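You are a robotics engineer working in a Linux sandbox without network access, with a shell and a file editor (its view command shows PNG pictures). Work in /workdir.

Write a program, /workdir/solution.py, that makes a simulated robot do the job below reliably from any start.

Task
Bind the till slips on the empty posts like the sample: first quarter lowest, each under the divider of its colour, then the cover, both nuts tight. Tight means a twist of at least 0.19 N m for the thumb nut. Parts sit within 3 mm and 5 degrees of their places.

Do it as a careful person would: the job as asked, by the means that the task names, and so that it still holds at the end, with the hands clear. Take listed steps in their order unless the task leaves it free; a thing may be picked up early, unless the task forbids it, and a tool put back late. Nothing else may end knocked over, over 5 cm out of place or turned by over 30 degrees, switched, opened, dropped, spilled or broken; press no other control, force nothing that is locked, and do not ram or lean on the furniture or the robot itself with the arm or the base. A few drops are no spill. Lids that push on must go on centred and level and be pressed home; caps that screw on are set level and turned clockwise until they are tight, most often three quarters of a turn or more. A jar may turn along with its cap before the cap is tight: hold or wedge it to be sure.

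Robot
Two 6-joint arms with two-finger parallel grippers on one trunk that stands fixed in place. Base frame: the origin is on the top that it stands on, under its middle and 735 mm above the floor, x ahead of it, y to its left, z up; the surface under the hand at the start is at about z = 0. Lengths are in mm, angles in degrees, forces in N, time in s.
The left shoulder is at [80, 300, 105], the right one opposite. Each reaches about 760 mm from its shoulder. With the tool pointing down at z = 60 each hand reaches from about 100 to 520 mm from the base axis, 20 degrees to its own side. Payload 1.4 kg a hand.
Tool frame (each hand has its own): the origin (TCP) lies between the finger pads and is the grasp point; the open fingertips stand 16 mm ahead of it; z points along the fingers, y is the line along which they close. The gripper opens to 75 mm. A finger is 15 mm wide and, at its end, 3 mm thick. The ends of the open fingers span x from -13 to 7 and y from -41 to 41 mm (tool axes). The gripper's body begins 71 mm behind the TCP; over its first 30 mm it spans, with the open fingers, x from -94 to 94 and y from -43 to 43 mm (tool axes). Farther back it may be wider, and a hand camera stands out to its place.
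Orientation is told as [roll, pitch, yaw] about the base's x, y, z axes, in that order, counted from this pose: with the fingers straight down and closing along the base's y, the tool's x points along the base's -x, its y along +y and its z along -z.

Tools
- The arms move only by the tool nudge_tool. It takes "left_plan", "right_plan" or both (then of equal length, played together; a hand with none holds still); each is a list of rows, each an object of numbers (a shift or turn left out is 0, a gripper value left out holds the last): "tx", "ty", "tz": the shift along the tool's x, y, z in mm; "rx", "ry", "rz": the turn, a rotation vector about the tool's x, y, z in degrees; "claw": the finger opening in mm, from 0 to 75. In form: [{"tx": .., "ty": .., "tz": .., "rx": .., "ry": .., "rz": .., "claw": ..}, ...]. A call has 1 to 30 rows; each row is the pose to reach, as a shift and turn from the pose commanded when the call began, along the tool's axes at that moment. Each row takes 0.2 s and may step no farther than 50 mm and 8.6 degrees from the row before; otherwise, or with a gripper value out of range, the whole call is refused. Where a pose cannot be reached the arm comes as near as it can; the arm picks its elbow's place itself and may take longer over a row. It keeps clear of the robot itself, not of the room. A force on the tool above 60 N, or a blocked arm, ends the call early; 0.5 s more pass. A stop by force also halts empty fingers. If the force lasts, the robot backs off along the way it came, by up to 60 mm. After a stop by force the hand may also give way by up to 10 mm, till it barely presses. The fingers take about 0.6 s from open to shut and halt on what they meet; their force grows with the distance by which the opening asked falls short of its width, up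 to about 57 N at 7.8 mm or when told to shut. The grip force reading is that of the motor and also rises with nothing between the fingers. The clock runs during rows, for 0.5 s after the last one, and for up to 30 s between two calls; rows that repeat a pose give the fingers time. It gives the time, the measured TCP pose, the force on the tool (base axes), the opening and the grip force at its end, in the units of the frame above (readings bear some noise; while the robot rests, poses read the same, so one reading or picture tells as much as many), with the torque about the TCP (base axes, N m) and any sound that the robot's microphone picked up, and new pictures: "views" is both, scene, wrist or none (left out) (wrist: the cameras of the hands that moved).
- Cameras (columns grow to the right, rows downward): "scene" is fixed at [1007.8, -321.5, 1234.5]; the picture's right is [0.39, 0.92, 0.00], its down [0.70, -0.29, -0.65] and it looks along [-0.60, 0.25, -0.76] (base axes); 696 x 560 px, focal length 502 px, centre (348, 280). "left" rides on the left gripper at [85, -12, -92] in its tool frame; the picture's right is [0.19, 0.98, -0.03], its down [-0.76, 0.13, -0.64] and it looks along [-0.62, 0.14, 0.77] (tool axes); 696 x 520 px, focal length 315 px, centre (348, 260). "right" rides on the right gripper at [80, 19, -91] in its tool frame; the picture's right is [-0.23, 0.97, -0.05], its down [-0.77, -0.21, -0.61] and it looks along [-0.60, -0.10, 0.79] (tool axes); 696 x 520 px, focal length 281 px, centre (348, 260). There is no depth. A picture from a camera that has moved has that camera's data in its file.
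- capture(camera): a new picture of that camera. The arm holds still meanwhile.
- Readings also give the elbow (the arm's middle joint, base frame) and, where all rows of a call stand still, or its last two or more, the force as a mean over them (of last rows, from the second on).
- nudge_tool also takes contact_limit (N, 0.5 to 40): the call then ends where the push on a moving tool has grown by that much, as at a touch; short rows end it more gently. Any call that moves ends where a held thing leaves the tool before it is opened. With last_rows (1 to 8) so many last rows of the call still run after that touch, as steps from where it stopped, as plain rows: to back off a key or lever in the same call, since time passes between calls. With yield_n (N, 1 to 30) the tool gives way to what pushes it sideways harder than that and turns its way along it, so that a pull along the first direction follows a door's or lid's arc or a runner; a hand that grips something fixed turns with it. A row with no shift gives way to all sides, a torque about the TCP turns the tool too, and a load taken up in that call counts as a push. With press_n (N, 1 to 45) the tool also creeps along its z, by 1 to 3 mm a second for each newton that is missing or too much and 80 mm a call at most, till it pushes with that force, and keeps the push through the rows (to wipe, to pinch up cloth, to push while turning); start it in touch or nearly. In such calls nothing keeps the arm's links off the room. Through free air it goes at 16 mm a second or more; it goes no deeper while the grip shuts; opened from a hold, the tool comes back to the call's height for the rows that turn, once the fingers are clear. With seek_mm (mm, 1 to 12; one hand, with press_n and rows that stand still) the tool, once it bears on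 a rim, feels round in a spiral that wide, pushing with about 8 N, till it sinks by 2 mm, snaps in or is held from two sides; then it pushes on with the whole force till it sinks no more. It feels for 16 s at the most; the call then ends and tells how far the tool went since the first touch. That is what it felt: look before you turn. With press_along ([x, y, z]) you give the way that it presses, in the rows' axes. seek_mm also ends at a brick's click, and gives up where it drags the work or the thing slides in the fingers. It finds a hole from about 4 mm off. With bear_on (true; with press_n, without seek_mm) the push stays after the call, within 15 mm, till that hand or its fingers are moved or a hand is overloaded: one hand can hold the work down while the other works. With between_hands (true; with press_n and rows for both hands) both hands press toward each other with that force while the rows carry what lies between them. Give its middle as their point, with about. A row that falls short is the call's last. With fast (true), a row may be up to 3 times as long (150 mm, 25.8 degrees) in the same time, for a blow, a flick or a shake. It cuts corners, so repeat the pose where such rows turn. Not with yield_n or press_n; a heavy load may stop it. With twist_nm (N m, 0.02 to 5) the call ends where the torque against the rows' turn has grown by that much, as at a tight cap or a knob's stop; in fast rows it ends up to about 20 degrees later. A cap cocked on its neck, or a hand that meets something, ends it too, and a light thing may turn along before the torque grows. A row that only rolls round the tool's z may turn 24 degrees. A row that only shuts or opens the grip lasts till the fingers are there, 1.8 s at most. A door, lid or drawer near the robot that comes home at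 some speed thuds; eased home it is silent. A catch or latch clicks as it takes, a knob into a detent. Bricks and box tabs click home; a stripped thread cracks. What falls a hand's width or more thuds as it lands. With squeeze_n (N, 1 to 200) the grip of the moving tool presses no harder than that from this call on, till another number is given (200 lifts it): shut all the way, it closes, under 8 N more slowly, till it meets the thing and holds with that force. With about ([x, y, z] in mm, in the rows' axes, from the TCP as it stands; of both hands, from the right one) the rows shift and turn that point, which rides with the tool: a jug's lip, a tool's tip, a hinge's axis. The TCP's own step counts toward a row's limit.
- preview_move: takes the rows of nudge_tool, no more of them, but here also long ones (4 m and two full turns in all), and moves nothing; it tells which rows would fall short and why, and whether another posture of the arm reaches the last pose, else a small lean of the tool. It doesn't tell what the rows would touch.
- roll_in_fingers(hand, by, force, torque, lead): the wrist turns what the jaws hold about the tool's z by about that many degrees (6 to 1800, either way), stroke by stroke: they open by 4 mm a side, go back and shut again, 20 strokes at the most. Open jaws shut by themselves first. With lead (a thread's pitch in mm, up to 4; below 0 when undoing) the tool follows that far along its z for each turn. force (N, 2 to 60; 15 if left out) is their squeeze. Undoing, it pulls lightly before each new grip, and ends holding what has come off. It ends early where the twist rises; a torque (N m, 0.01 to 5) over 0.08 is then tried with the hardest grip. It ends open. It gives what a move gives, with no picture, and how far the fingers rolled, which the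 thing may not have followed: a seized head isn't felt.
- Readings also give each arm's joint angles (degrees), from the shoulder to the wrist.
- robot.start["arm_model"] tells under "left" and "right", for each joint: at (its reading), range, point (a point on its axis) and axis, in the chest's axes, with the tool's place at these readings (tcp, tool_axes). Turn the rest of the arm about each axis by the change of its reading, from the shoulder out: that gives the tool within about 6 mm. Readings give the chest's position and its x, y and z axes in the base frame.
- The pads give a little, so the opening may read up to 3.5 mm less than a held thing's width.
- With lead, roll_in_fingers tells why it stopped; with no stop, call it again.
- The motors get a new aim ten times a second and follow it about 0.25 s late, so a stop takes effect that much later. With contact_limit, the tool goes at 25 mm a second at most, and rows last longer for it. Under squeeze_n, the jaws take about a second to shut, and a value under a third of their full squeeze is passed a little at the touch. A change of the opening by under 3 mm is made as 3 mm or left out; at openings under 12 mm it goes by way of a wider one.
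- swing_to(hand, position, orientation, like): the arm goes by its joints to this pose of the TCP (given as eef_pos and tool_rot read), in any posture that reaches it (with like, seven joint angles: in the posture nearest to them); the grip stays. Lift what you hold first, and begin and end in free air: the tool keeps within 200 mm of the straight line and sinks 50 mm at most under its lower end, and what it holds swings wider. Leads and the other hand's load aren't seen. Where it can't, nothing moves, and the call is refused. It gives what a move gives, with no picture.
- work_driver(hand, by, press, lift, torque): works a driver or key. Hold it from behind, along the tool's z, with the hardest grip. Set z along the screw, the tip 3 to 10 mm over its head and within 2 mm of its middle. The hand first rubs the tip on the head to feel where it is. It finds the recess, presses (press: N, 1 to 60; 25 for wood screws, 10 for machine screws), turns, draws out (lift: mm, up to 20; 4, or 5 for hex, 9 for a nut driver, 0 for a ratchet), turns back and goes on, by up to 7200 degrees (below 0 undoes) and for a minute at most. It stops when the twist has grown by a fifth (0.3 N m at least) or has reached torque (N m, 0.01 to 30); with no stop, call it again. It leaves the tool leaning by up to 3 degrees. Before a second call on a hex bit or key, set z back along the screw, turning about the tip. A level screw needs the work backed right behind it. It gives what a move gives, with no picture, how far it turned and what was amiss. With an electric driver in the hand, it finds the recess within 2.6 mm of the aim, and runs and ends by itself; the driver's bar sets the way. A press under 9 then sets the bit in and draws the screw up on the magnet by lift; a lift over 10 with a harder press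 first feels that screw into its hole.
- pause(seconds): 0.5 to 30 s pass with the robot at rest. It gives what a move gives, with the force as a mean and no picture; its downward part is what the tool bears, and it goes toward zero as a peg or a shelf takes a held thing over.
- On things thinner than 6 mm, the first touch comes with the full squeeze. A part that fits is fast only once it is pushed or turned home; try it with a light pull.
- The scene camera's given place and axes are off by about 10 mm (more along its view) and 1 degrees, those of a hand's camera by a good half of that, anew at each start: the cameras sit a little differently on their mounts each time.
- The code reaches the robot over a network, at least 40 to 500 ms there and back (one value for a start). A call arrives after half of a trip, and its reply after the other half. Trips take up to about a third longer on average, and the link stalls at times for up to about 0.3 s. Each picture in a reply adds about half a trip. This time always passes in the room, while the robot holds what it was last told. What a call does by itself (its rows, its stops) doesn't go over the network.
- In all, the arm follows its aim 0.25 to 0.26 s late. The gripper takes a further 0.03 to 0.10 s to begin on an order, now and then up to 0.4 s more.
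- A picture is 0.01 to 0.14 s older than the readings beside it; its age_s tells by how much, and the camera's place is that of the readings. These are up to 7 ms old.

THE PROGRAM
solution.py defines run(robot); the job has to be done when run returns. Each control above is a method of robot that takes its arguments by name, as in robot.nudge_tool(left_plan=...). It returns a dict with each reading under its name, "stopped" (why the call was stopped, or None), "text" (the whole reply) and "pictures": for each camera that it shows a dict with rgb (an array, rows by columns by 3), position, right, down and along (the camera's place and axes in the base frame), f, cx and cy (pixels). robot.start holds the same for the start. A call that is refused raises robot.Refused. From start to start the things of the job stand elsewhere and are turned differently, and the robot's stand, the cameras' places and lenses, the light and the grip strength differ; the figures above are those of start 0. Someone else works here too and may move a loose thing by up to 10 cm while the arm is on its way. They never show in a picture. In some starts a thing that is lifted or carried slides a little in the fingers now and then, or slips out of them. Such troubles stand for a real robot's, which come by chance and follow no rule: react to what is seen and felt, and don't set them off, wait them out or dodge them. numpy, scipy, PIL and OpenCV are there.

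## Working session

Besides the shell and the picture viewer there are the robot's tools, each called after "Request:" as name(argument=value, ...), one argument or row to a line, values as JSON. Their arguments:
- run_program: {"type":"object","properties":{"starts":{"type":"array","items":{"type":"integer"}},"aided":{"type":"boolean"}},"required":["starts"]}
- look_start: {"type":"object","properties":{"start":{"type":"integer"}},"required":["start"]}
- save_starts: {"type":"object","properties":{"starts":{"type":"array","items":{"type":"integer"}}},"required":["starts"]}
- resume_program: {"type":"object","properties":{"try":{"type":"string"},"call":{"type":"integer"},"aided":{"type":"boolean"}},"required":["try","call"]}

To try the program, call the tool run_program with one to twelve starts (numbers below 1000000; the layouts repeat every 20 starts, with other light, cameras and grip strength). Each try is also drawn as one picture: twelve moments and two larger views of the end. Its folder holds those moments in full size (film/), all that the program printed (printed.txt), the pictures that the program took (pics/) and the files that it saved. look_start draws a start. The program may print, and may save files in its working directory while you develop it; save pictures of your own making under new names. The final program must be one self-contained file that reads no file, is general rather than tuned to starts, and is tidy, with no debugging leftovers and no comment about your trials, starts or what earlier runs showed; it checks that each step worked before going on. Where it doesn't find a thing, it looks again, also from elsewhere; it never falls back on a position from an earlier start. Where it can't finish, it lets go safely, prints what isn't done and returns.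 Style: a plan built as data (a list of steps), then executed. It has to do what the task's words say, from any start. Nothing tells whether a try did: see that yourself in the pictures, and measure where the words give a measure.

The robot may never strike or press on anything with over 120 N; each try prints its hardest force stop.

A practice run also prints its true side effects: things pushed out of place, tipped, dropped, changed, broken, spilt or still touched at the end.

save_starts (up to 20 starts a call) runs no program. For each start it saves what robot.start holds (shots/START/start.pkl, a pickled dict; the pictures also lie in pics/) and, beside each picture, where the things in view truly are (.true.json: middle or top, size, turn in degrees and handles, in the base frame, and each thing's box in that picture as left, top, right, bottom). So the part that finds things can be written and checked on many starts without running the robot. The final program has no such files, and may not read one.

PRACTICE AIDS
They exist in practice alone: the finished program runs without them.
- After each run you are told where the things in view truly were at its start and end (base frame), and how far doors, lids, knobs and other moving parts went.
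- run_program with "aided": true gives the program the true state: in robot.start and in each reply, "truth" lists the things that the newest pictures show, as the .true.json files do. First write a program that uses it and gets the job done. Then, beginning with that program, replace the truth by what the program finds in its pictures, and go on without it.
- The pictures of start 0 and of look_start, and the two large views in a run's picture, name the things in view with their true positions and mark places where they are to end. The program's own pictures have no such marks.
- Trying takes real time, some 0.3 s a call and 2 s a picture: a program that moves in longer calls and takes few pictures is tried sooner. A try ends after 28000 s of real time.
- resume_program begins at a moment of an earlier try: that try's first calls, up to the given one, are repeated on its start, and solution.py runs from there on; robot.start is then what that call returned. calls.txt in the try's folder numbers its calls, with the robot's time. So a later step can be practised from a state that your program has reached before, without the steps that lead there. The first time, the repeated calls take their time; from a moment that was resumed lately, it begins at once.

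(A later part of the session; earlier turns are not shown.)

```bash
cd /workdir; cat src/55_planning*
```

```text
# ---------------------------------------------------------------- choosing grips, resting places and routes

BITES = {"bundle": 7.0, "divider": 2.0, "cover": 2.0, "nut": 9.0}      # how far the fingertips have to get down a part's side
FINGER_PLAY = 5.0                                            # between an open finger and the part
CRUISE = 85.0                                                # hands and loads travel above this height
SHOVE = 45.0                                                 # how far a part is pushed that cannot be gripped where it lies
LIGHT_PRESS, HARD_PRESS = 14.0, 30.0                         # newtons on a nut, so that the file does not turn with it
MAST = (np.eye(4), np.array([[-45, -45, 0], [45, 45, 900.0]]))
FOOT_BOX = np.array([[-60, -60, 0], [60, 60, 45.0]])
NEAREST = 160.0                                              # a tool stays this far from its own arm's foot
PARKED_BOX = np.array([[-90, -112, 0], [50, 112, 450.0]])    # a parked arm with its base plate


def clearance(balls, solids):
    """The smallest gap between balls and solids; these reach down to the desk."""
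    gaps = np.full(balls.shape[:-2], 99.0)
    for frame, box in solids:
        local = apply(inv(frame), balls[..., :3])
        outside = np.maximum(np.maximum(box[0] - [0, 0, 200] - local, local - box[1]), 0)
        gaps = np.minimum(gaps, (norm(outside, axis=-1) - balls[..., 3]).min(-1))
    return gaps


def part_balls(part):
    spans = [np.linspace(low + 4, high - 4, int((high - low) / 14) + 1) for low, high in part.box.T[:2]]
    return grid(*spans, [-part.size[2] / 2], [7])


def laden_balls(arm, joints):
    load = [balls_at(tool_pose(arm.hand, arm.errors, joints) @ inv(arm.grip), part_balls(arm.load))] if arm.load else []
    return np.concatenate([arm.balls(joints, arm.opening)] + load, -2)


def wide_of(part):
    return part.size[1] + 2 * FINGER_PLAY


def grip_on(part, yaw, offset, lean, roll):
    """The tool's pose on a part: turned, moved along it, leaning about the closing line and rolled sideways."""
    dip = 6 * np.abs(np.sin(np.radians(lean))) + part.size[1] / 2 * np.abs(np.radians(roll))
    return (turn(z=yaw) @ shift(offset * part.scale, 0, dip - BITES[part.kind]) @ turn(x=roll) @ turn(y=lean)
            @ TOOL_DOWN @ shift(z=-FINGERTIP))


def grips_on(part):
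    yaws, offsets = (np.arange(0, 360, 15), [0]) if part.kind == "nut" else ([0, 180], np.arange(-64, 65, 16))
    return grip_on(part, *grid(yaws, offsets, np.arange(-42, 43, 7), [-6, -3, 0, 3, 6] if part.size[2] > 6 else [0]).T)


def awkwardness(grips):
    """0 for an upright grip in the middle. Leaning toward the camera costs most, as it flattens the view."""
    roll, lean = np.degrees(np.arcsin([grips[..., 2, 1], grips[..., 2, 0]]))
    offset = norm(apply(grips, [[0, 0, FINGERTIP]])[..., 0, :2], axis=-1)
    return (offset / 45) ** 2 + (lean / np.where(lean < 0, 20, 28)) ** 2 + (roll / 2.5) ** 2


def counter_grip(grip):
    """The grip from the opposite side of a plate, with the fingers beside those of this grip."""
    along, _, height = apply(grip, [[0, 0, FINGERTIP]])[0]
    return shift(-np.copysign(40, along), 0, 5 - height) @ grip @ shift(z=2 * FINGERTIP) @ turn(x=180)


def cheapest(options, complaint):
    cost, *choice = min(options, key=lambda option: option[0])
    if np.isinf(cost):
        raise Trouble(complaint)
    return choice


@dataclass
class Leg:
    """One hand takes the part in this grip to a place: its goal, or a resting place for the next grip."""
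    arm: Arm
    grip: np.ndarray
    place: np.ndarray
    last: bool
    cost: float


class Planner:
    def __init__(self, desk, arms):
        self.desk, self.arms = desk, arms
        self.snags = []                                      # tool poses at which picking up has just failed

    def obstacles(self, arm, *but):
        arms = [(arm_foot(other.hand), FOOT_BOX if other is arm else PARKED_BOX) for other in self.arms]
        return self.desk.solids(*but) + [MAST] + arms

    def gaps(self, arm, joints):
        return clearance(laden_balls(arm, joints), self.obstacles(arm))

    def viewpoints(self, arm, tools):
        """For those of the tool poses that can be reached: joint readings above them, just clear of the posts."""
        for joints in arm.joints_for(tools):
            if joint_room(joints) > 1:
                column = arm.column(joints)
                heights = (laden_balls(arm, column) @ [0, 0, 1, -1]).min(-1)
                yield from column[(heights > self.desk.tips()[0, 2, 3]) & (self.gaps(arm, column) > 8)][:1]

    def route(self, arm, goal):
        """Joint readings up from where the arm is, across at the lowest level that is clear, and down to the goal."""
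        def lowest(joints):
            return (laden_balls(arm, joints) @ [0, 0, 1, -1]).min(-1)

        columns = [arm.column(joints) for joints in (arm.aimed, goal)]
        bulge = np.outer(np.sin(np.linspace(0, np.pi, 40)), np.arange(6) == 0)
        for margin, swerve, level in grid([12, 0], [0, 25], CRUISE + np.arange(0, 120, 20)):
            up, down = (column[:1 + np.sum(np.maximum.accumulate(lowest(column)) < level)] for column in columns)
            across = np.linspace(up[-1], down[-1], 40) - swerve * bulge
            if lowest(across).min() > CRUISE - 5 and self.gaps(arm, across).min() > margin:
                return np.vstack([up, across, down[::-1]])
        raise Trouble(f"the {arm.hand} arm finds no free way")

    def pose_costs(self, arm, part, tools):
        """Small where the hand, open for the part or else shut, has room and the joints are far from their ends."""
        joints = arm.joints_for(tools)
        room = np.minimum(joint_room(joints), (norm((tools - arm_foot(arm.hand))[..., :2, 3], axis=-1) - NEAREST) / 4)
        costs, obstacles = np.full(room.shape, np.inf), self.obstacles(arm, part)
        gaps = clearance(arm.balls(joints[room > 2], wide_of(part) if part else 0), obstacles)
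        costs[room > 2] = np.where(gaps > 0, 4 / room[room > 2] + 3 / (1 + gaps ** 2 / 4), np.inf)
        return costs

    def pick_costs(self, arm, part, grips):
        tools = part.pose @ grips
        tips = apply(tools, grid([-8, 0, 8], np.outer([-1, 1], part.size[1] / 2 + np.array([5, 9])).ravel(), [FINGERTIP]))
        sunk = part.pose[2, 3] < part.size[2] - PAD_THICKNESS / 2
        rough = self.desk.ground.at(self.desk.ground.of("padded" if sunk else "rough"), tips).mean(-1)
        snagged = sum(bell((tools - snag)[:, :2, 3] / 15) for snag in self.snags)
        return self.pose_costs(arm, part, tools) + awkwardness(grips) * (1 if part.size[2] > 6 else 1.5) + 3 * rough + snagged

    def goal_costs(self, arm, part, grips, goals):
        """For each grip and goal: how well the part can be lowered there from above the posts."""
        over = shift(z=self.desk.tips()[0, 2, 3] + part.size[2] + 8 - goals[:, 2, 3]) @ goals
        raised = shift(z=2) @ goals
        costs = sum(self.pose_costs(arm, part, frames @ grips[:, None]) for frames in (raised, over)) / 2
        return costs + awkwardness(grips)[:, None] * (40 if part.kind == "nut" else 3)

    def resting_places(self, part):
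        """Poses on free, even ground, and how much speaks against each."""
        ground, outline = self.desk.ground, part_balls(part)
        x, y, yaw = grid(*(np.arange(low, high, 18) for low, high in DESK.T), np.arange(0, 360, 15)).T
        places = shift(x, y, part.size[2]) @ turn(z=yaw)
        places = places[ground.at(ground.of("desk"), apply(places, grid(*part.box.T))).min(-1) > 0.5]
        gaps = clearance(balls_at(places, outline), self.obstacles(None, part))
        places, gaps = places[gaps > 10], gaps[gaps > 10]
        layers = cv2.dilate(ground.of("rough"), disc(7)), cv2.dilate(ground.of("padded"), disc(13)), ground.of("padded")
        rough, near_pad, padded = (ground.at(layer, apply(places, outline[:, :3])) for layer in layers)
        costs = 8 * rough.max(-1) + 20 * rough.mean(-1) + 12 * (near_pad.max(-1) - padded.mean(-1)) + 100 / gaps ** 2
        costs += (160 / norm(places[:, :2, 3], axis=1)) ** 6
        places[:, 2, 3] -= PAD_THICKNESS * (1 - padded.max(-1))
        return places, costs

    def leg(self, part, aside=False):
        """The first leg of the part's best way to its seat, or None if no hand gets at it. A held part keeps its grip."""
        grips, goals, legs, picks = grips_on(part), self.desk.seats(part), [], []
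        for arm in [arm for arm in self.arms if arm.load is part] or self.arms:
            own = arm.grip[None] if arm.load else grips
            costs = np.zeros(1) if arm.load else self.pick_costs(arm, part, grips)
            own, costs = own[np.isfinite(costs)], costs[np.isfinite(costs)]
            for side in (own[:, 1, 1] >= 0, own[:, 1, 1] < 0):
                picks += [(arm, own[side][k], costs[side][k]) for k in np.argsort(costs[side])[:2]]
            if len(own) and not aside:
                totals = costs[:, None] + self.goal_costs(arm, part, own, goals)
                k, goal = np.unravel_index(totals.argmin(), totals.shape)
                legs.append(Leg(arm, own[k], goals[goal], True, totals.min()))
        if picks and min([leg.cost for leg in legs], default=np.inf) > min(cost for _, _, cost in picks) + 4:
            legs += self.legs_to_rest(part, grips, goals, picks)
        return min([leg for leg in legs if np.isfinite(leg.cost)], key=lambda leg: leg.cost, default=None)

    def legs_to_rest(self, part, grips, goals, picks):
        """For each way to pick the part up, the resting place from which it best gets on."""
        places, costs = self.resting_places(part)
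        onward = 30 + norm((places - goals[0])[:, :2, 3], axis=1) / 20
        grips = grips[(awkwardness(grips) < 1.5) & (np.abs(grips[:, 1, 1]) > 0.99)]
        for arm in self.arms:
            finish = self.goal_costs(arm, part, grips, goals).min(1) + awkwardness(grips)
            for side in (grips[:, 1, 1] >= 0, grips[:, 1, 1] < 0):
                if np.isfinite(finish[side].min()):
                    grip = grips[side][finish[side].argmin()]
                    onward = np.minimum(onward, finish[side].min() + self.pose_costs(arm, part, places @ grip))
        for arm, grip, cost in picks:
            totals = 3 + cost + costs + onward + self.pose_costs(arm, part, places @ grip)
            if len(totals):
                yield Leg(arm, grip, places[totals.argmin()], False, totals.min())

    def shove(self, part):
        """An arm, and the poses between which its shut fingers push a part to where it is easier to grip."""
        options, grips = [], grips_on(part)
        yaws, leans = grid(np.arange(0, 360, 15), np.arange(-49, 50, 7)).T
        for side in turn(z=np.arange(0, 360, 45 if part.kind == "nut" else 90)):
            edge = upright(part.pose) @ side @ shift(apply(inv(side), grid(*part.box.T))[:, 0].max())
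            starts, ends = (edge @ shift(out) @ grip_on(part, yaws, 0, leans, 0) for out in (22, 10 - SHOVE))
            place = edge @ shift(-SHOVE) @ inv(edge) @ part.pose
            onward = min(min((self.pose_costs(arm, part, place @ grips) + awkwardness(grips)).min(),
                             30 + abs(norm((place - arm_foot(arm.hand))[:2, 3]) - 350) / 4) for arm in self.arms)
            onward += 15 * (clearance(balls_at(place, part_balls(part)), self.obstacles(None, part)) < 0)
            for arm in self.arms:
                totals = onward + self.pose_costs(arm, None, starts) + np.abs(leans) / 10
                totals[joint_room(arm.joints_for(ends)) < 2] = np.inf
                options.append((totals.min(), arm, starts[totals.argmin()], ends[totals.argmin()]))
        return cheapest(options, f"no hand can get at the {part.name}")

    def stroke(self, nut):
        """An arm, and the grips 2 degrees apart through which it best turns a nut clockwise on its post."""
        options = []
        for arm, lean in product(self.arms, np.arange(-21, 22, 7)):
            grips = shift(z=2) @ grip_on(nut, -np.arange(0, 570, 2), 0, lean, 0)
            tools = self.desk.seats(nut)[0] @ grips
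            costs = self.pose_costs(arm, nut, tools)
            costs[joint_room(pressing(np.nan_to_num(arm.joints_for(tools)), HARD_PRESS)) < 0] = np.inf
            for count in (105, 89, 69, 49, 33, 17):
                totals = np.lib.stride_tricks.sliding_window_view(costs, count).mean(1) + 150 / count + abs(lean) / 5
                options.append((totals.min(), arm, grips[totals.argmin():][:count]))
        return cheapest(options, f"no hand can turn the {nut.name}")
```

```bash
cd /workdir; cat src/60_job.py
```

```text
# ---------------------------------------------------------------- the job

TRIES = 8
SNUG = 0.15                                                  # N m by which the twist has grown once a nut bears on the cover
TIGHT, TIGHT_ENOUGH = 0.38, 0.31                             # readings, friction included; the second is for when something slips
PECKS = grid(*[np.arange(-4, 4.1, 0.25)] * 2)                # where a hole may be felt for, round the aim


class Job:
    def __init__(self, robot):
        self.robot, self.arms, self.desk = robot, [Arm(robot, hand) for hand in HANDS], Desk()
        self.planner, self.views, self.picked_at = Planner(self.desk, self.arms), [], None
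        self.swings = cycle((0, 9, -9))                      # a survey that is repeated looks from other places

    # ------------------------------------------------------------ moving and looking

    def travel(self, arm, goal):
        """Takes an arm to joint readings, with the other one out of the way."""
        for mover in sorted(self.arms, key=lambda other: other is arm):
            target = goal if mover is arm else PARKED
            if joint_room(target) < 0:
                raise Trouble(f"the {mover.hand} arm does not reach there")
            if mover.aim_unsure:
                mover.settle()
            if np.abs(mover.joints - target).max() > 1.5:
                mover.follow(self.planner.route(mover, target), 25 if mover.load else 35)
            if not mover.near(target, 20, 4):
                mover.lose_aim()
                raise Trouble(f"the {mover.hand} arm did not get where it was sent")

    def hover(self, arm, tool, height):
        joints = arm.joints_for(tool)
        if joint_room(joints) < 0:
            raise Trouble(f"the {arm.hand} arm does not reach there")
        self.travel(arm, arm.column(joints)[round(height / LIFT_STEP)])

    def look(self, arm):
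        """Takes a picture. What the hand holds is measured in it and then masked."""
        shot, part = arm.shot(), arm.load
        shot.neutral = self.desk.neutral[arm.hand]
        if part:
            freedom = (3, 2, 0.5, 2, 2, 0.01, 0.01) if part.kind == "nut" else (8, 3, 4, 5, 8, 4, 0.01)
            match = fit(part, part.pose, [shot], [], freedom, (5, 3, 2, 1.5, 1) if part.kind == "nut" else (10, 7, 5, 3, 2, 1.5, 1))
            note("held", part, match, [shot], self.desk)   #DEV
            if not match.firm(part):
                raise Trouble(f"the {part.name} is not seen in the hand")
            arm.grip, part.pose = inv(match.pose) @ shot.tool, match.pose
            part.face_down = part.kind != "nut" and not shows_print(part, shot)
            shot.clear &= ~shot.cover([apply(part.pose, grid(*part.box.T))], 5)
        return shot

    def look_from(self, arm, joints):
        self.travel(arm, joints)
        return self.look(arm)

    def survey(self):
        """Photographs the desk from all sides, calibrates the arms on these pictures and finds the parts."""
        self.views, swing = [], next(self.swings) * (np.arange(6) == 0)
        for arm in self.arms:
            arm.settle()
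            arm.follow([RAISED, PARKED])
        for arm in self.arms:
            for joints in SURVEY + swing:
                arm.follow([joints])
                self.views.append((arm, joints, arm.shot()))
            arm.follow([PARKED])
        shots = [shot for _, _, shot in self.views]
        errors = calibrate(shots)
        self.desk.identify(shots)
        change = self.desk.level()
        self.desk.map_ground()
        for arm in self.arms:
            arm.errors = reseated(arm.hand, errors[arm.hand], change)

    def search(self, part):
        """Looks for a part round its last known place, and then all over the desk. Gives the pictures."""
        near, shots = best_shots([shot for _, _, shot in self.views], part.pose, (110, 110), 6), []
        for wanted in (True, False):
            for arm, joints, old in self.views:
                if (old in near) == wanted:
                    shots.append(self.look_from(arm, joints))
            if self.desk.find_again(part, shots) or self.desk.sits(part, shots):
                return shots
        raise Trouble(f"the {part.name} is nowhere to be seen")

    # ------------------------------------------------------------ taking and putting down

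    def shove(self, part):
        arm, start, end = self.planner.shove(part)
        self.hover(arm, start, 30)
        arm.claw(0)
        arm.settle()
        arm.lower(start)
        note("shove", part, arm, (arm.tool - start)[2, 3], start)   #DEV
        arm.line(end, 5)
        arm.rise(40)
        arm.claw(OPEN)
        self.search(part)

    def pick(self, part, aside=False):
        """Makes sure of where the part lies, grips it and lifts it. Gives the arm that holds it."""
        for _ in range(TRIES):
            for other in self.desk.lying_on(part):
                self.put_down(self.pick(other, aside=True))
            leg, expected = self.planner.leg(part, aside), part.pose
            if not leg or len(self.planner.snags) > 3:
                self.planner.snags.clear()
                self.shove(part)
                continue
            arm = leg.arm
            note("leg", part, leg)   #DEV
            self.hover(arm, part.pose @ leg.grip, 40)
            arm.claw(wide_of(part))
            if not self.desk.confirm(part, [self.look(arm)]):
                self.planner.snags.append(part.pose @ leg.grip)
                self.search(part)
            elif norm((part.pose - expected)[:3, 3]) < 6 and same_way(part.pose, expected):
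                break
        else:
            raise Trouble(f"the {part.name} is not where it seems to be")
        tool, extra = part.pose @ leg.grip, 3.0 * (part.size[2] < 6)
        self.planner.snags.append(tool)                      # till it has worked
        arm.follow(arm.column(arm.joints_for(tool))[8:2:-1], 10)
        arm.settle()
        short = arm.lower(shift(z=-extra) @ tool)
        note("down", part, arm, short, tool)   #DEV
        if short > extra + 0.75 * BITES[part.kind]:
            raise Trouble(f"the fingers do not get down beside the {part.name}")
        self.picked_at = part.pose
        arm.take(part)
        arm.rise(40)
        self.look(arm)
        self.planner.snags.clear()
        return arm

    def put_down(self, arm):
        """Lays the held part on the resting place from which it is best taken to its goal, or else where it lay."""
        part = arm.load
        leg = self.planner.leg(part, aside=True)
        place = leg.place if leg else self.picked_at
        self.hover(arm, place @ arm.grip, 20)
        arm.lower(place @ arm.grip, push=3.0)
        note("put", part, arm, (part.pose - place)[2, 3], place @ arm.grip)   #DEV
        arm.let_go(wide_of(part))
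        part.pose = shift(z=(place - part.pose)[2, 3]) @ upright(part.pose)
        arm.rise(40)

    def turn_over(self, giver):
        """Shows a plate's underside to the other hand, which lays it down with that side up if it is the printed one."""
        part, taker = giver.load, next(arm for arm in self.arms if arm is not giver)
        self.travel(giver, HANDING)
        underside = shift(z=-part.size[2]) @ turn(y=180)
        part.pose, grip = part.pose @ underside, inv(underside) @ counter_grip(giver.grip)
        taker.follow(self.planner.route(taker, taker.joints_for(part.pose @ grip @ shift(z=-50))), claw=OPEN)
        taker.settle()
        shot = self.look(taker)
        if not self.desk.confirm(part, [shot]):
            raise Trouble(f"the {taker.hand} hand does not see the {part.name}")
        if not shows_print(part, shot):
            return False
        taker.line(part.pose @ grip, 8)
        taker.claw(0)
        note("over", part, taker, taker.opening - giver.opening, part.pose @ grip)   #DEV
        holder, other = (taker, giver) if abs(taker.opening - giver.opening) < 3 else (giver, taker)
        other.let_go()
        holder.take(part)
        other.line(other.tool @ shift(z=-50))
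        self.look(holder)
        self.put_down(holder)
        return True

    def fetch(self, part):
        """Gets the part face up into a grip in which it can be set on its goal, changing hands where needed."""
        for _ in range(TRIES):
            arm = self.pick(part)
            leg = self.planner.leg(part)
            if not (leg and leg.last):
                self.put_down(arm)
            elif not (part.face_down and self.turn_over(arm)):
                return arm, inv(self.desk.back.pose) @ leg.place
        raise Trouble(f"no hand gets the {part.name} to the posts")

    # ------------------------------------------------------------ the posts

    def sight_file(self, arm, goal):
        """Holds the part beside the posts, so that one picture shows both it and the file."""
        top, (ahead, aside) = self.desk.top(), (-20, 40) if arm.load.kind == "nut" else (20, 72)
        for searches in range(3):
            tool, expected = self.desk.back.pose @ goal @ arm.grip, top.pose
            tools = shift(*apply(turn(z=yaw_of(tool)), grid([ahead], [-aside, aside], [-goal[2, 3]])).T) @ tool
            shots = [self.look_from(arm, joints) for joints in self.planner.viewpoints(arm, tools)]
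            if self.desk.confirm(top, shots):
                return
            self.search(top)
            if searches and norm(six_of(inv(expected) @ top.pose)) < 2:      # two searches agree
                return
        raise Trouble("the file is not where it seems to be")

    def find_posts(self, arm, goal, depth=8.0):
        """Lowers the held part on the tips till they enter it. The goal counts from the back."""
        part = arm.load
        touching = shift(z=POST_HEIGHT * part.scale + part.size[2] - goal[2, 3]) @ goal
        for doubt in (1.3, 1.7, 2.2):
            self.sight_file(arm, goal)
            tool, stray, odds = self.desk.back.pose @ touching @ arm.grip, np.zeros(2), bell(PECKS / doubt)
            self.hover(arm, tool, 15)
            for _ in range(7):
                spot = PECKS[odds.argmax()]
                aim = shift(*(spot - stray)) @ tool
                arm.line(shift(z=5) @ aim, 4)
                arm.settle()
                over = six_of(inv(tool) @ shift(*spot) @ tool)   #DEV
                short = arm.lower(shift(z=-depth) @ aim, 1.2, push=0.0)
                note("peck", part, arm, short, tool, over)   #DEV
                if short < depth - 2.8:
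                    return aim @ inv(arm.grip) @ inv(touching) @ goal
                felt = (arm.tool - tool)[:2, 3]
                stray, odds = stray + (felt - spot) / 2, odds * (1 - 0.85 * bell(PECKS - felt))
            arm.rise(20)
        raise Trouble(f"the {part.name} does not go on the posts")

    def bind(self, part):
        """Threads a part on the posts and takes it down as far as it goes."""
        if part in self.desk.stack:
            return
        arm, goal = self.fetch(part)
        seat = shift(z=THREAD if part.kind == "nut" else 1) @ self.find_posts(arm, goal)
        for _ in range(3):
            short = arm.lower(seat @ arm.grip, 3.0, contact_limit=14)
            note("seat", part, arm, short, seat @ arm.grip)   #DEV
            if short < 8:
                break
            arm.settle()
        if (part.pose - self.desk.tips()[0])[2, 3] > part.size[2] - 3:
            raise Trouble(f"the {part.name} does not go down the posts")
        arm.let_go(wide_of(part))
        arm.rise(40)
        if not self.desk.sits(part, [self.look(arm)]):
            self.search(part)
        if part not in self.desk.stack:
            raise Trouble(f"the {part.name} does not sit on the file")

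    # ------------------------------------------------------------ the nuts

    def run_down(self, nut):
        """Turns a nut in long strokes till it begins to bear on the cover."""
        self.bind(nut)
        arm, grips = self.planner.stroke(nut)
        self.sight_nut(arm, nut, grips)
        path = self.approach_nut(arm, nut, grips[::4])
        for _ in range(int(10 * 180 / len(grips))):
            self.grip_nut(arm, nut, LIGHT_PRESS)
            arm.play(pressing(path[1:], LIGHT_PRESS), twist_nm=SNUG)
            snug = arm.reply["stopped"] or arm.twist > 0.2
            turned(arm, nut, "stroke")   #DEV
            self.free_nut(arm, nut)
            if snug:
                break
            arm.play(path[-2::-1])
        if self.sight_nut(arm, nut, grips) > THREAD / 2:
            raise Trouble(f"the {nut.name} has not come down to the cover")

    def tighten(self, nut):
        """Turns a nut till the twist is high. Less will do if the file turns along or three more strokes do not get there."""
        twists = []
        for _ in range(14):
            arm, grips = self.planner.stroke(nut)
            before, path = self.desk.back.pose, self.approach_nut(arm, nut, grips[:34:3])
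            self.grip_nut(arm, nut, HARD_PRESS)
            twists.append(self.wring(arm, pressing(path[1:], HARD_PRESS)))
            self.free_nut(arm, nut)
            seated = self.sight_nut(arm, nut, grips) < THREAD / 2
            spun = abs(yaw_of(inv(before) @ self.desk.back.pose)) > 10
            if seated and (twists[-1] >= TIGHT or max(twists if spun else twists[:-3], default=0) >= TIGHT_ENOUGH):
                print(f"the {nut.name} is tight at {max(twists):.2f} N m")
                return
        raise Trouble(f"the {nut.name} is not tight yet")

    @staticmethod
    def wring(arm, path):
        """Turns on by small steps till the nut is tight. Gives the highest twist of which most stayed at rest."""
        highest = 0.0
        for joints in path:
            arm.play([joints] * 3)
            turned(arm, arm.load, "wring")   #DEV
            twist = arm.twist
            if twist >= TIGHT_ENOUGH:
                arm.play([joints] * 3)
                twist = min(twist, arm.twist / 0.83)
            highest = max(highest, twist)
            if highest >= TIGHT:
                break
        return highest

    @staticmethod
    def grip_nut(arm, nut, press):
        arm.take(nut)
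        arm.follow([pressing(arm.aimed, press)], 10)

    def free_nut(self, arm, nut):
        """Takes the press and the twist off a nut, and lets go."""
        arm.follow([arm.joints], 15)
        arm.let_go(wide_of(nut) + 6)
        nut.pose = self.desk.seats(nut)[0]

    def approach_nut(self, arm, nut, grips):
        """Takes the open hand down to the first of these grips. Gives the joint readings of them all."""
        tools = self.desk.seats(nut)[0] @ grips
        self.hover(arm, tools[0], 20)
        arm.settle()
        arm.follow(arm.column(arm.joints_for(tools[0]))[4::-1], 6)
        return arm.joints_for(tools)

    def sight_nut(self, arm, nut, grips):
        """Makes sure from above these grips that the nut is on its post. Gives how high it stands above the cover."""
        for grip in grips[::len(grips) // 2]:
            self.hover(arm, self.desk.seats(nut)[0] @ grip, 40)
            shots = [self.look(arm)]
            if not self.desk.confirm(self.desk.cover, shots):
                self.search(self.desk.cover)
                continue
            gap = self.desk.gap_under(nut, shots)
            if np.isfinite(gap):
                return gap
        shots = self.search(nut)
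        if nut not in self.desk.stack:
            raise Trouble(f"the {nut.name} has left its post")
        return self.desk.gap_under(nut, shots)

    # ------------------------------------------------------------ ending a step

    def recover(self):
        """After a mishap: lays down what is still held, frees the hands and looks for what has been lost."""
        for arm in self.arms:
            part = arm.load
            if arm.holding and part not in self.desk.stack:
                self.put_down(arm)
            elif part:
                arm.let_go(wide_of(part))
                self.search(self.desk.top() if part in self.desk.stack else part)

    def withdraw(self):
        for arm in self.arms:
            self.travel(arm, PARKED)


@dataclass
class Step:
    title: str
    action: callable
    parts: tuple = ()


def make_plan(job):
    desk = job.desk
    plates = [plate for quarter in zip(desk.bundles, desk.dividers) for plate in quarter] + [desk.cover]
    plan = [Step("find the parts", job.survey)]
    plan += [Step(f"bind the {plate.name}", job.bind, (plate,)) for plate in plates]
    for nut in desk.nuts:
        plan += [Step(f"set the {nut.name} on its post", job.bind, (nut,)),
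                 Step(f"run the {nut.name} down", job.run_down, (nut,)),
                 Step(f"tighten the {nut.name}", job.tighten, (nut,))]
    return plan + [Step("take the hands clear", job.withdraw)]


def carry_out(job, step):
    """Tries a step till it works. Tells whether it did."""
    for _ in range(TRIES):
        try:
            job.recover()
            step.action(*step.parts)
            return True
        except (Trouble, job.robot.Refused, ValueError, cv2.error) as trouble:
            print(f"{step.title}: {trouble}")
    return False


def run(robot):
    job = Job(robot)
    plan = make_plan(job)
    for done, step in enumerate(plan):
        if not carry_out(job, step):
            carry_out(job, plan[-1])
            print("not done:", "; ".join(left.title for left in plan[done:-1]))
            return
    print("done: the slips are bound and both nuts are tight")
```

```bash
cd /workdir; cat src/30_arm.py; cat src/10_geometry.py
```

```text
# ---------------------------------------------------------------- the arms

ROW_KEYS = ("tx", "ty", "tz", "rx", "ry", "rz")
OPEN = 75.0
RAISED = np.array([0, 5, 75, 80, 90, 0.0])
PARKED = np.array([-45, -30, 100, 80, 90, 0.0])
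HANDING = np.array([30, -25, 121, -7, 30, 0.0])              # the fingers point level toward the other arm
SURVEY = np.array([[37, 3, 88, 83, 120, -98], [2, -13, 117, 73, 138, -109], [-21, 19, 74, 83, 123, -107],
                   [-10, 10, 96, 81, 131, -70], [6, -13, 98, 80, 76, 59], [-41, 12, 68, 84, 61, 109],
                   [-43, 13, 92, 79, 40, 103], [34, 9, 70, 81, 81, 105], [16, 32, 69, 81, 49, 84],
                   [10, 12, 89, 82, 38, 26.0]])
TREMBLE = np.outer(np.linspace(0.3, 0, 10) * (-1) ** np.arange(10), [1, 1, -1, -1, 1, 1])
LIFT_STEP = 5

# The hand as balls (x, y, z, radius) in the tool frame; a finger's y counts from its inner face.
FINGERTIP = 16.0
FINGER_BALLS = np.array([[4, 1.5, 14.5, 1.5], [-1, 1.5, 14.5, 1.5], [-5.5, 1.5, 14.5, 1.5], [3, 3, 8, 3], [-6.5, 3, 8, 3],
                         [1, 5, -2, 6], [-8, 5, -2, 6], [-1, 7, -14, 9], [-10, 7, -14, 9], [-4, 10, -30, 13],
                         [-16, 10, -30, 13], [-8, 14, -52, 18], [-34, 14, -54, 18]])
BODY_BALLS = np.vstack([grid([-72, -42, -12], [-42, -14, 14, 42], [-86], [26]),
                        [[35, 0, -104, 28], [76, -12, -98, 28], [76, 12, -98, 28], [-44, 0, -130, 50]]])
LINK_RADIUS = 48.0


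def balls_at(frames, balls):
    points = apply(frames, balls[:, :3])
    return np.concatenate([points, np.broadcast_to(balls[:, 3:], points.shape[:-1] + (1,))], -1)


class Arm:
    """One arm. Its poses are true ones: the calibrated errors are taken out of the readings."""

    def __init__(self, robot, hand):
        self.robot, self.hand = robot, hand
        self.errors, self.drift, self.joints = np.zeros(len(ERROR_SIZES)), 0.0, None
        self.load, self.grip = None, None                    # the part in the fingers, and the tool's pose on it
        self.read(robot.start)
        self.mount = inv(forward(hand, self.joints)) @ Shot.stated_pose(robot.start["pictures"][hand])
        self.lose_aim()

    def read(self, reply):
        axes = Rotation.from_euler("xyz", reply[self.hand + "_tool_rot"], degrees=True).as_matrix()
        joints = inverse(self.hand, pose(axes, reply[self.hand + "_eef_pos"]) @ TOOL_DOWN)
        if np.isnan(joints).any():
            raise Trouble(f"the {self.hand} arm is stretched out")
        if self.joints is not None:
            self.drift = float(np.clip(self.drift + (joints[0] - self.joints[0]) / BASE_PLAY, -1, 1))
        self.joints, self.opening, self.reply = joints, reply[self.hand + "_grip_width"], reply
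        if self.load:
            self.load.pose = self.tool @ inv(self.grip)
        return reply

    def lose_aim(self):
        """Rows count from the commanded pose. Where that is not known, the reading has to stand in for it."""
        self.aim, self.aim_unsure = forward(self.hand, self.joints), True

    @property
    def tool(self):
        return tool_pose(self.hand, self.errors, self.joints - BASE_PLAY * self.drift * (np.arange(6) == 0))

    @property
    def aimed(self):
        return inverse(self.hand, self.aim)

    @property
    def holding(self):
        return bool(self.load) and -6 < self.opening - self.load.size[1] < 2.5

    @property
    def twist(self):
        """The torque that works against a clockwise turn, in N m."""
        return self.reply[self.hand + "_ft_torque"][2]

    def near(self, joints, distance, angle):
        miss = six_of(inv(forward(self.hand, joints)) @ forward(self.hand, self.joints))
        return norm(miss[:3]) < distance and norm(miss[3:]) < angle

    def joints_for(self, tool):
        """The joint readings at which the tool truly has this pose."""
        true = inverse(self.hand, inv(arm_seat(self.hand, self.errors)) @ tool)
        joints, near = true.copy(), (joint_room(true) > -2 * LARGEST_TRIM) & (true[..., 2] > JOINT_LOW[2])
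        for _ in range(4):
            joints[near] = true[near] - unread(self.errors[:6], joints[near])
        return joints

    def balls(self, joints, opening):
        """The room that hand and links take up at these joint readings."""
        hand = [(FINGER_BALLS + [0, opening / 2, 0, 0]) * [1, side, 1, 1] for side in (-1, 1)] + [BODY_BALLS]
        points = apply(arm_seat(self.hand, self.errors) @ MIRROR[self.hand], chain(joints)[1])
        links = np.stack([points[..., k, :] * (1 - share) + points[..., k + 1, :] * share for k, shares in
                          ((1, (0.6, 0.8, 1)), (2, (0.2, 0.4, 0.6, 0.8, 1)), (3, (1,))) for share in shares], -2)
        return np.concatenate([balls_at(tool_pose(self.hand, self.errors, joints), np.vstack(hand)),
                               np.insert(links, 3, LINK_RADIUS, -1)], -2)

    def column(self, joints):
        """Joint readings that lift the hand step by step: straight up while the joints have room, then by the shoulder."""
        heights, tool = np.arange(0, 205, LIFT_STEP), tool_pose(self.hand, self.errors, joints)
        straight = np.vstack([joints, self.joints_for(shift(z=heights[1:]) @ tool)])
        last = np.logical_and.accumulate((joint_room(straight[1:]) > 3) & (straight[1:, 2] > STRETCHED)).sum()
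        path = straight[np.minimum(np.arange(len(heights)), last)]
        lever = max(norm((tool - arm_foot(self.hand))[:2, 3]), 200)
        path[:, 1] -= np.degrees(np.maximum(heights - heights[last], 0) / lever)
        return path

    def play(self, path, claw=None, **options):
        """Plays joint readings as rows. Tells whether the robot stopped on the way."""
        aims, stopped = forward(self.hand, path), None
        while len(aims) and not stopped:
            sixes = six_of(inv(self.aim) @ aims[:30])
            rows = [dict(zip(ROW_KEYS, map(float, six)), **({} if claw is None else {"claw": float(claw)})) for six in sixes]
            reply = self.read(self.robot.nudge_tool(**{self.hand + "_plan": rows}, **options))
            stopped = reply["stopped"] or "out of reach" in reply["text"]
            self.aim, aims = aims[:30][-1], aims[30:]
            remark(self, len(rows))   #DEV
        if stopped:
            self.lose_aim()
        if self.load and not self.holding:
            raise Trouble(f"the {self.load.name} is not between the fingers")
        return stopped

    def follow(self, path, stride=35.0, **options):
        """Goes on from the aim through joint readings, in rows of at most that many mm."""
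        path = np.vstack([np.linspace(last, goal, int(norm(goal - last)) + 2) for last, goal in zip([self.aimed, *path], path)])
        tools = forward(self.hand, path)
        steps = six_of(inv(tools[:-1]) @ tools[1:])
        rows = np.r_[0, np.cumsum(np.maximum(norm(steps[:, :3], axis=1) / stride, norm(steps[:, 3:], axis=1) / 7.5))]
        marks = np.linspace(0, rows[-1], int(rows[-1]) + 2)[1:]
        return self.play(np.stack([np.interp(marks, rows, angles) for angles in path.T], 1), **options)

    def line(self, goal, stride=15.0, **options):
        """Moves the tool straight from where it was last sent to a pose."""
        start = tool_pose(self.hand, self.errors, self.aimed)
        path = self.joints_for(start @ motion(six_of(inv(start) @ goal) * np.linspace(0, 1, 12)[:, None]))
        if joint_room(path).min() < -1:
            raise Trouble(f"the {self.hand} arm does not reach there")
        return self.follow(path, stride, **options)

    def rise(self, height):
        return self.follow(self.column(self.aimed)[:int(height / LIFT_STEP) + 1], 12)

    def lower(self, goal, stride=5.0, push=4.0, **options):
        """Goes down to a pose and pushes a little where it falls short. Gives how far above it the tool stays."""
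        stopped, beyond = self.line(goal, stride, **options), 0.0
        while not stopped and beyond < push and (self.tool - goal)[2, 3] > 0.7:
            beyond = min(beyond + (self.tool - goal)[2, 3], push)
            stopped = self.line(shift(z=-beyond) @ goal, 1.0)
        return (self.tool - goal)[2, 3]

    def settle(self):
        """Trembles, so that the joints' friction does not hold the arm off its aim."""
        goal = self.aimed
        for _ in range(3):
            self.play(goal + TREMBLE)
            say("    settle", six_of(inv(self.aim) @ forward(self.hand, self.joints)), self.aim_unsure)   #DEV
            if not self.aim_unsure and self.near(goal, 3, 0.8):
                return
            self.aim, self.aim_unsure = forward(self.hand, self.joints), False
            self.follow([goal], 10)

    def claw(self, opening):
        self.play(self.aimed[None], claw=opening)

    def take(self, part):
        self.claw(0)
        self.load, self.grip, part.held = part, inv(part.pose) @ self.tool, True
        if not self.holding:
            raise Trouble(f"the fingers did not close on the {part.name}")

    def let_go(self, opening=OPEN):
        if self.load:
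            self.load.held = False
        self.load = self.grip = None
        self.claw(opening)

    def shot(self):
        self.play([self.aimed] * 2, views="wrist")
        return Shot(self.hand, self.reply["pictures"][self.hand], self.mount, self.opening, self.drift, self.errors)

"""Binds four bundles of till slips, their dividers and the cover on the posts of a file back and tightens both nuts.

The hands first photograph the desk from several sides; these pictures calibrate the arms and show where things lie.
Then a list of steps is worked off, each of them guided and checked by the hand cameras.
Lengths are in mm and angles in degrees; a pose is a 4 x 4 matrix.
"""
from dataclasses import dataclass, replace
from itertools import cycle, islice, permutations, product

import cv2
import numpy as np
from scipy import ndimage
from scipy.spatial.transform import Rotation

HANDS = ("left", "right")
inv = np.linalg.inv
norm = np.linalg.norm


class Trouble(Exception):
    """A step did not work out."""


# ---------------------------------------------------------------- geometry

def pose(axes, position):
    matrix = np.zeros(np.broadcast_shapes(np.shape(axes)[:-2], np.shape(position)[:-1]) + (4, 4))
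    matrix[..., :3, :3], matrix[..., :3, 3], matrix[..., 3, 3] = axes, position, 1
    return matrix


def rotation(vector):
    vector = np.asarray(vector, float)
    return Rotation.from_rotvec(vector.reshape(-1, 3), degrees=True).as_matrix().reshape(vector.shape + (3,))


def motion(six):
    """The pose that shifts by the first three numbers and turns by the rotation vector in the last three."""
    six = np.asarray(six, float)
    return pose(rotation(six[..., 3:]), six[..., :3])


def six_of(matrix):
    vector = Rotation.from_matrix(matrix[..., :3, :3].reshape(-1, 3, 3)).as_rotvec(degrees=True)
    return np.concatenate([matrix[..., :3, 3], vector.reshape(matrix.shape[:-2] + (3,))], -1)


def shift(x=0.0, y=0.0, z=0.0):
    return pose(np.eye(3), np.stack(np.broadcast_arrays(x, y, z), -1))


def turn(x=0.0, y=0.0, z=0.0):
    return pose(rotation(np.stack(np.broadcast_arrays(x, y, z), -1)), np.zeros(3))


def apply(matrix, points):
    """Points (n, 3) moved by one pose or by each of several."""
    return np.asarray(points, float) @ np.swapaxes(matrix[..., :3, :3], -1, -2) + matrix[..., None, :3, 3]


def unit(vectors):
    return vectors / np.maximum(norm(vectors, axis=-1, keepdims=True), 1e-9)


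def yaw_of(matrix):
    return np.degrees(np.arctan2(matrix[..., 1, 0], matrix[..., 0, 0]))


def upright(matrix):
    return pose(turn(z=yaw_of(matrix))[..., :3, :3], matrix[..., :3, 3])


def bell(offsets):
    return np.exp(-np.sum(offsets ** 2, -1) / 2)


def grid(*axes):
    """All combinations of the given values, one per row."""
    return np.stack(np.meshgrid(*axes, indexing="ij"), -1).reshape(-1, len(axes)).astype(float)


# ---------------------------------------------------------------- kinematics

# The left arm at the joint angles SQUARE, as robot.start["arm_model"] describes it; the right arm is its mirror image.
SQUARE = np.array([0, 0, 90, 90, 90, 0.0])
JOINT_POINTS = np.array([[60, 300, 105], [80, 300, 105], [80, 300, 369],
                         [325, 300, 429], [325, 300, 355], [325, 300, 355.0]])
JOINT_AXES = np.array([[0, 0, -1], [0, 1, 0], [0, 1, 0], [0, 1, 0], [1, 0, 0], [0, 0, 1.0]])
JOINT_LOW = np.array([-148, -88, 25, -88, 2, -118.0])         # the elbow stays short of straight
JOINT_HIGH = np.array([173, 118, 175, 87, 178, 118.0])
STRETCHED = 42.0                                             # below this elbow angle, the errors change quickly with it
TOOL_DOWN = np.diag([-1, 1, -1, 1.0])
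TOOL_AT_SQUARE = shift(281, 300, 188.7) @ TOOL_DOWN
MIRROR = {"left": np.eye(4), "right": np.diag([1, -1, 1, 1.0])}
HAND_MASS_CENTRE = [-35, 0, -110]
JOINT_SAG = np.array([0, 1.35, 0.4, 5.2, 7.6, 0]) / 1000     # unread bend per mm of the hand's lever
JOINT_STIFFNESS = np.radians([80, 80, 80, 10, 10, 10]) * 1000        # N mm for each degree off the aim
BASE_PLAY = 0.09                                             # unread lag of the first joint
HOME = np.array([0, 26, 76, 79, 90, 0.0])                    # here the tool's place reads true in spite of the joints' offsets
LARGEST_TRIM = 10.0


def chain(joints):
    """The tool pose of the left arm, and the points and axes of its joints."""
    frame, points, axes = np.eye(4), [], []
    for k, (point, axis) in enumerate(zip(JOINT_POINTS, JOINT_AXES)):
        spin = rotation(axis * (joints[..., k, None] - SQUARE[k]))
        frame = frame @ pose(spin, point - spin @ point)
        points.append(frame[..., :3, :3] @ point + frame[..., :3, 3])
        axes.append(frame[..., :3, :3] @ axis)
    return frame @ TOOL_AT_SQUARE, np.stack(points, -2), np.stack(axes, -2)


def forward(hand, joints):
    return MIRROR[hand] @ chain(np.asarray(joints, float))[0] @ MIRROR[hand]


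def levers(joints, spot):
    """The lever on each joint of a downward force at a spot of the hand."""
    tool, points, axes = chain(joints)
    return np.sum(np.cross(apply(tool, [spot]) - points, [0, 0, -1]) * axes, -1)


def unread(offsets, joints):
    """How far the joints stand off their readings: by their offsets, their sag, and the trim that evens these out at HOME."""
    tool, points, axes = chain(joints)
    rates = np.concatenate([np.cross(axes, tool[..., None, :3, 3] - points), axes], -1) + 1e-9 * np.eye(6)
    miss = (chain(HOME)[0] - chain(HOME + offsets)[0])[..., None, :3, 3]
    trim = np.degrees(miss @ inv(rates)[..., :3, :])[..., 0, :]
    trim /= np.maximum(np.abs(trim).max(-1, keepdims=True) / LARGEST_TRIM, 1)
    return offsets + JOINT_SAG * levers(joints, HAND_MASS_CENTRE) + trim


def pressing(joints, force):
    """The aim at which the tool, held up at these joint angles, presses straight down with that many newtons."""
    return joints + force * levers(joints, [0, 0, 0]) / JOINT_STIFFNESS


def inverse(hand, tool):
    """Joint angles for tool poses; NaN where the arm is too short."""
    tool = MIRROR[hand] @ tool @ MIRROR[hand]
    wrist = apply(tool @ inv(TOOL_AT_SQUARE), JOINT_POINTS[5:])[..., 0, :] - JOINT_POINTS[0]
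    heading = np.arctan2(wrist[..., 1], wrist[..., 0])
    cos, sin = np.cos(heading)[..., None], np.sin(heading)[..., None]
    outward = tool[..., 0, :3] * cos + tool[..., 1, :3] * sin
    sideways = tool[..., 1, :3] * cos - tool[..., 0, :3] * sin
    lean = np.arctan2(outward[..., 2], -tool[..., 2, 2])
    offset, upper, fore, short, _ = norm(np.diff(JOINT_POINTS, axis=0), axis=1)
    out = np.hypot(wrist[..., 0], wrist[..., 1]) - offset - short * np.sin(lean)
    up = wrist[..., 2] + short * np.cos(lean)
    with np.errstate(invalid="ignore"):
        bend = np.arccos((out ** 2 + up ** 2 - upper ** 2 - fore ** 2) / (2 * upper * fore))
    shoulder = np.arctan2(out, up) - np.arctan2(fore * np.sin(bend), upper + fore * np.cos(bend))
    forearm = JOINT_POINTS[3] - JOINT_POINTS[2]
    elbow = bend - np.arctan2(forearm[0], forearm[2])
    return SQUARE + np.degrees(np.stack([-heading, shoulder, elbow, -lean - shoulder - elbow,
                                         np.arcsin(np.clip(sideways[..., 2], -1, 1)),
                                         np.arctan2(-sideways[..., 0], sideways[..., 1])], -1))


def joint_room(joints):
    """How far the nearest joint is from its end; negative where the pose is out of reach."""
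    return np.nan_to_num(np.minimum(joints - JOINT_LOW, JOINT_HIGH - joints).min(-1), nan=-99.0)
```

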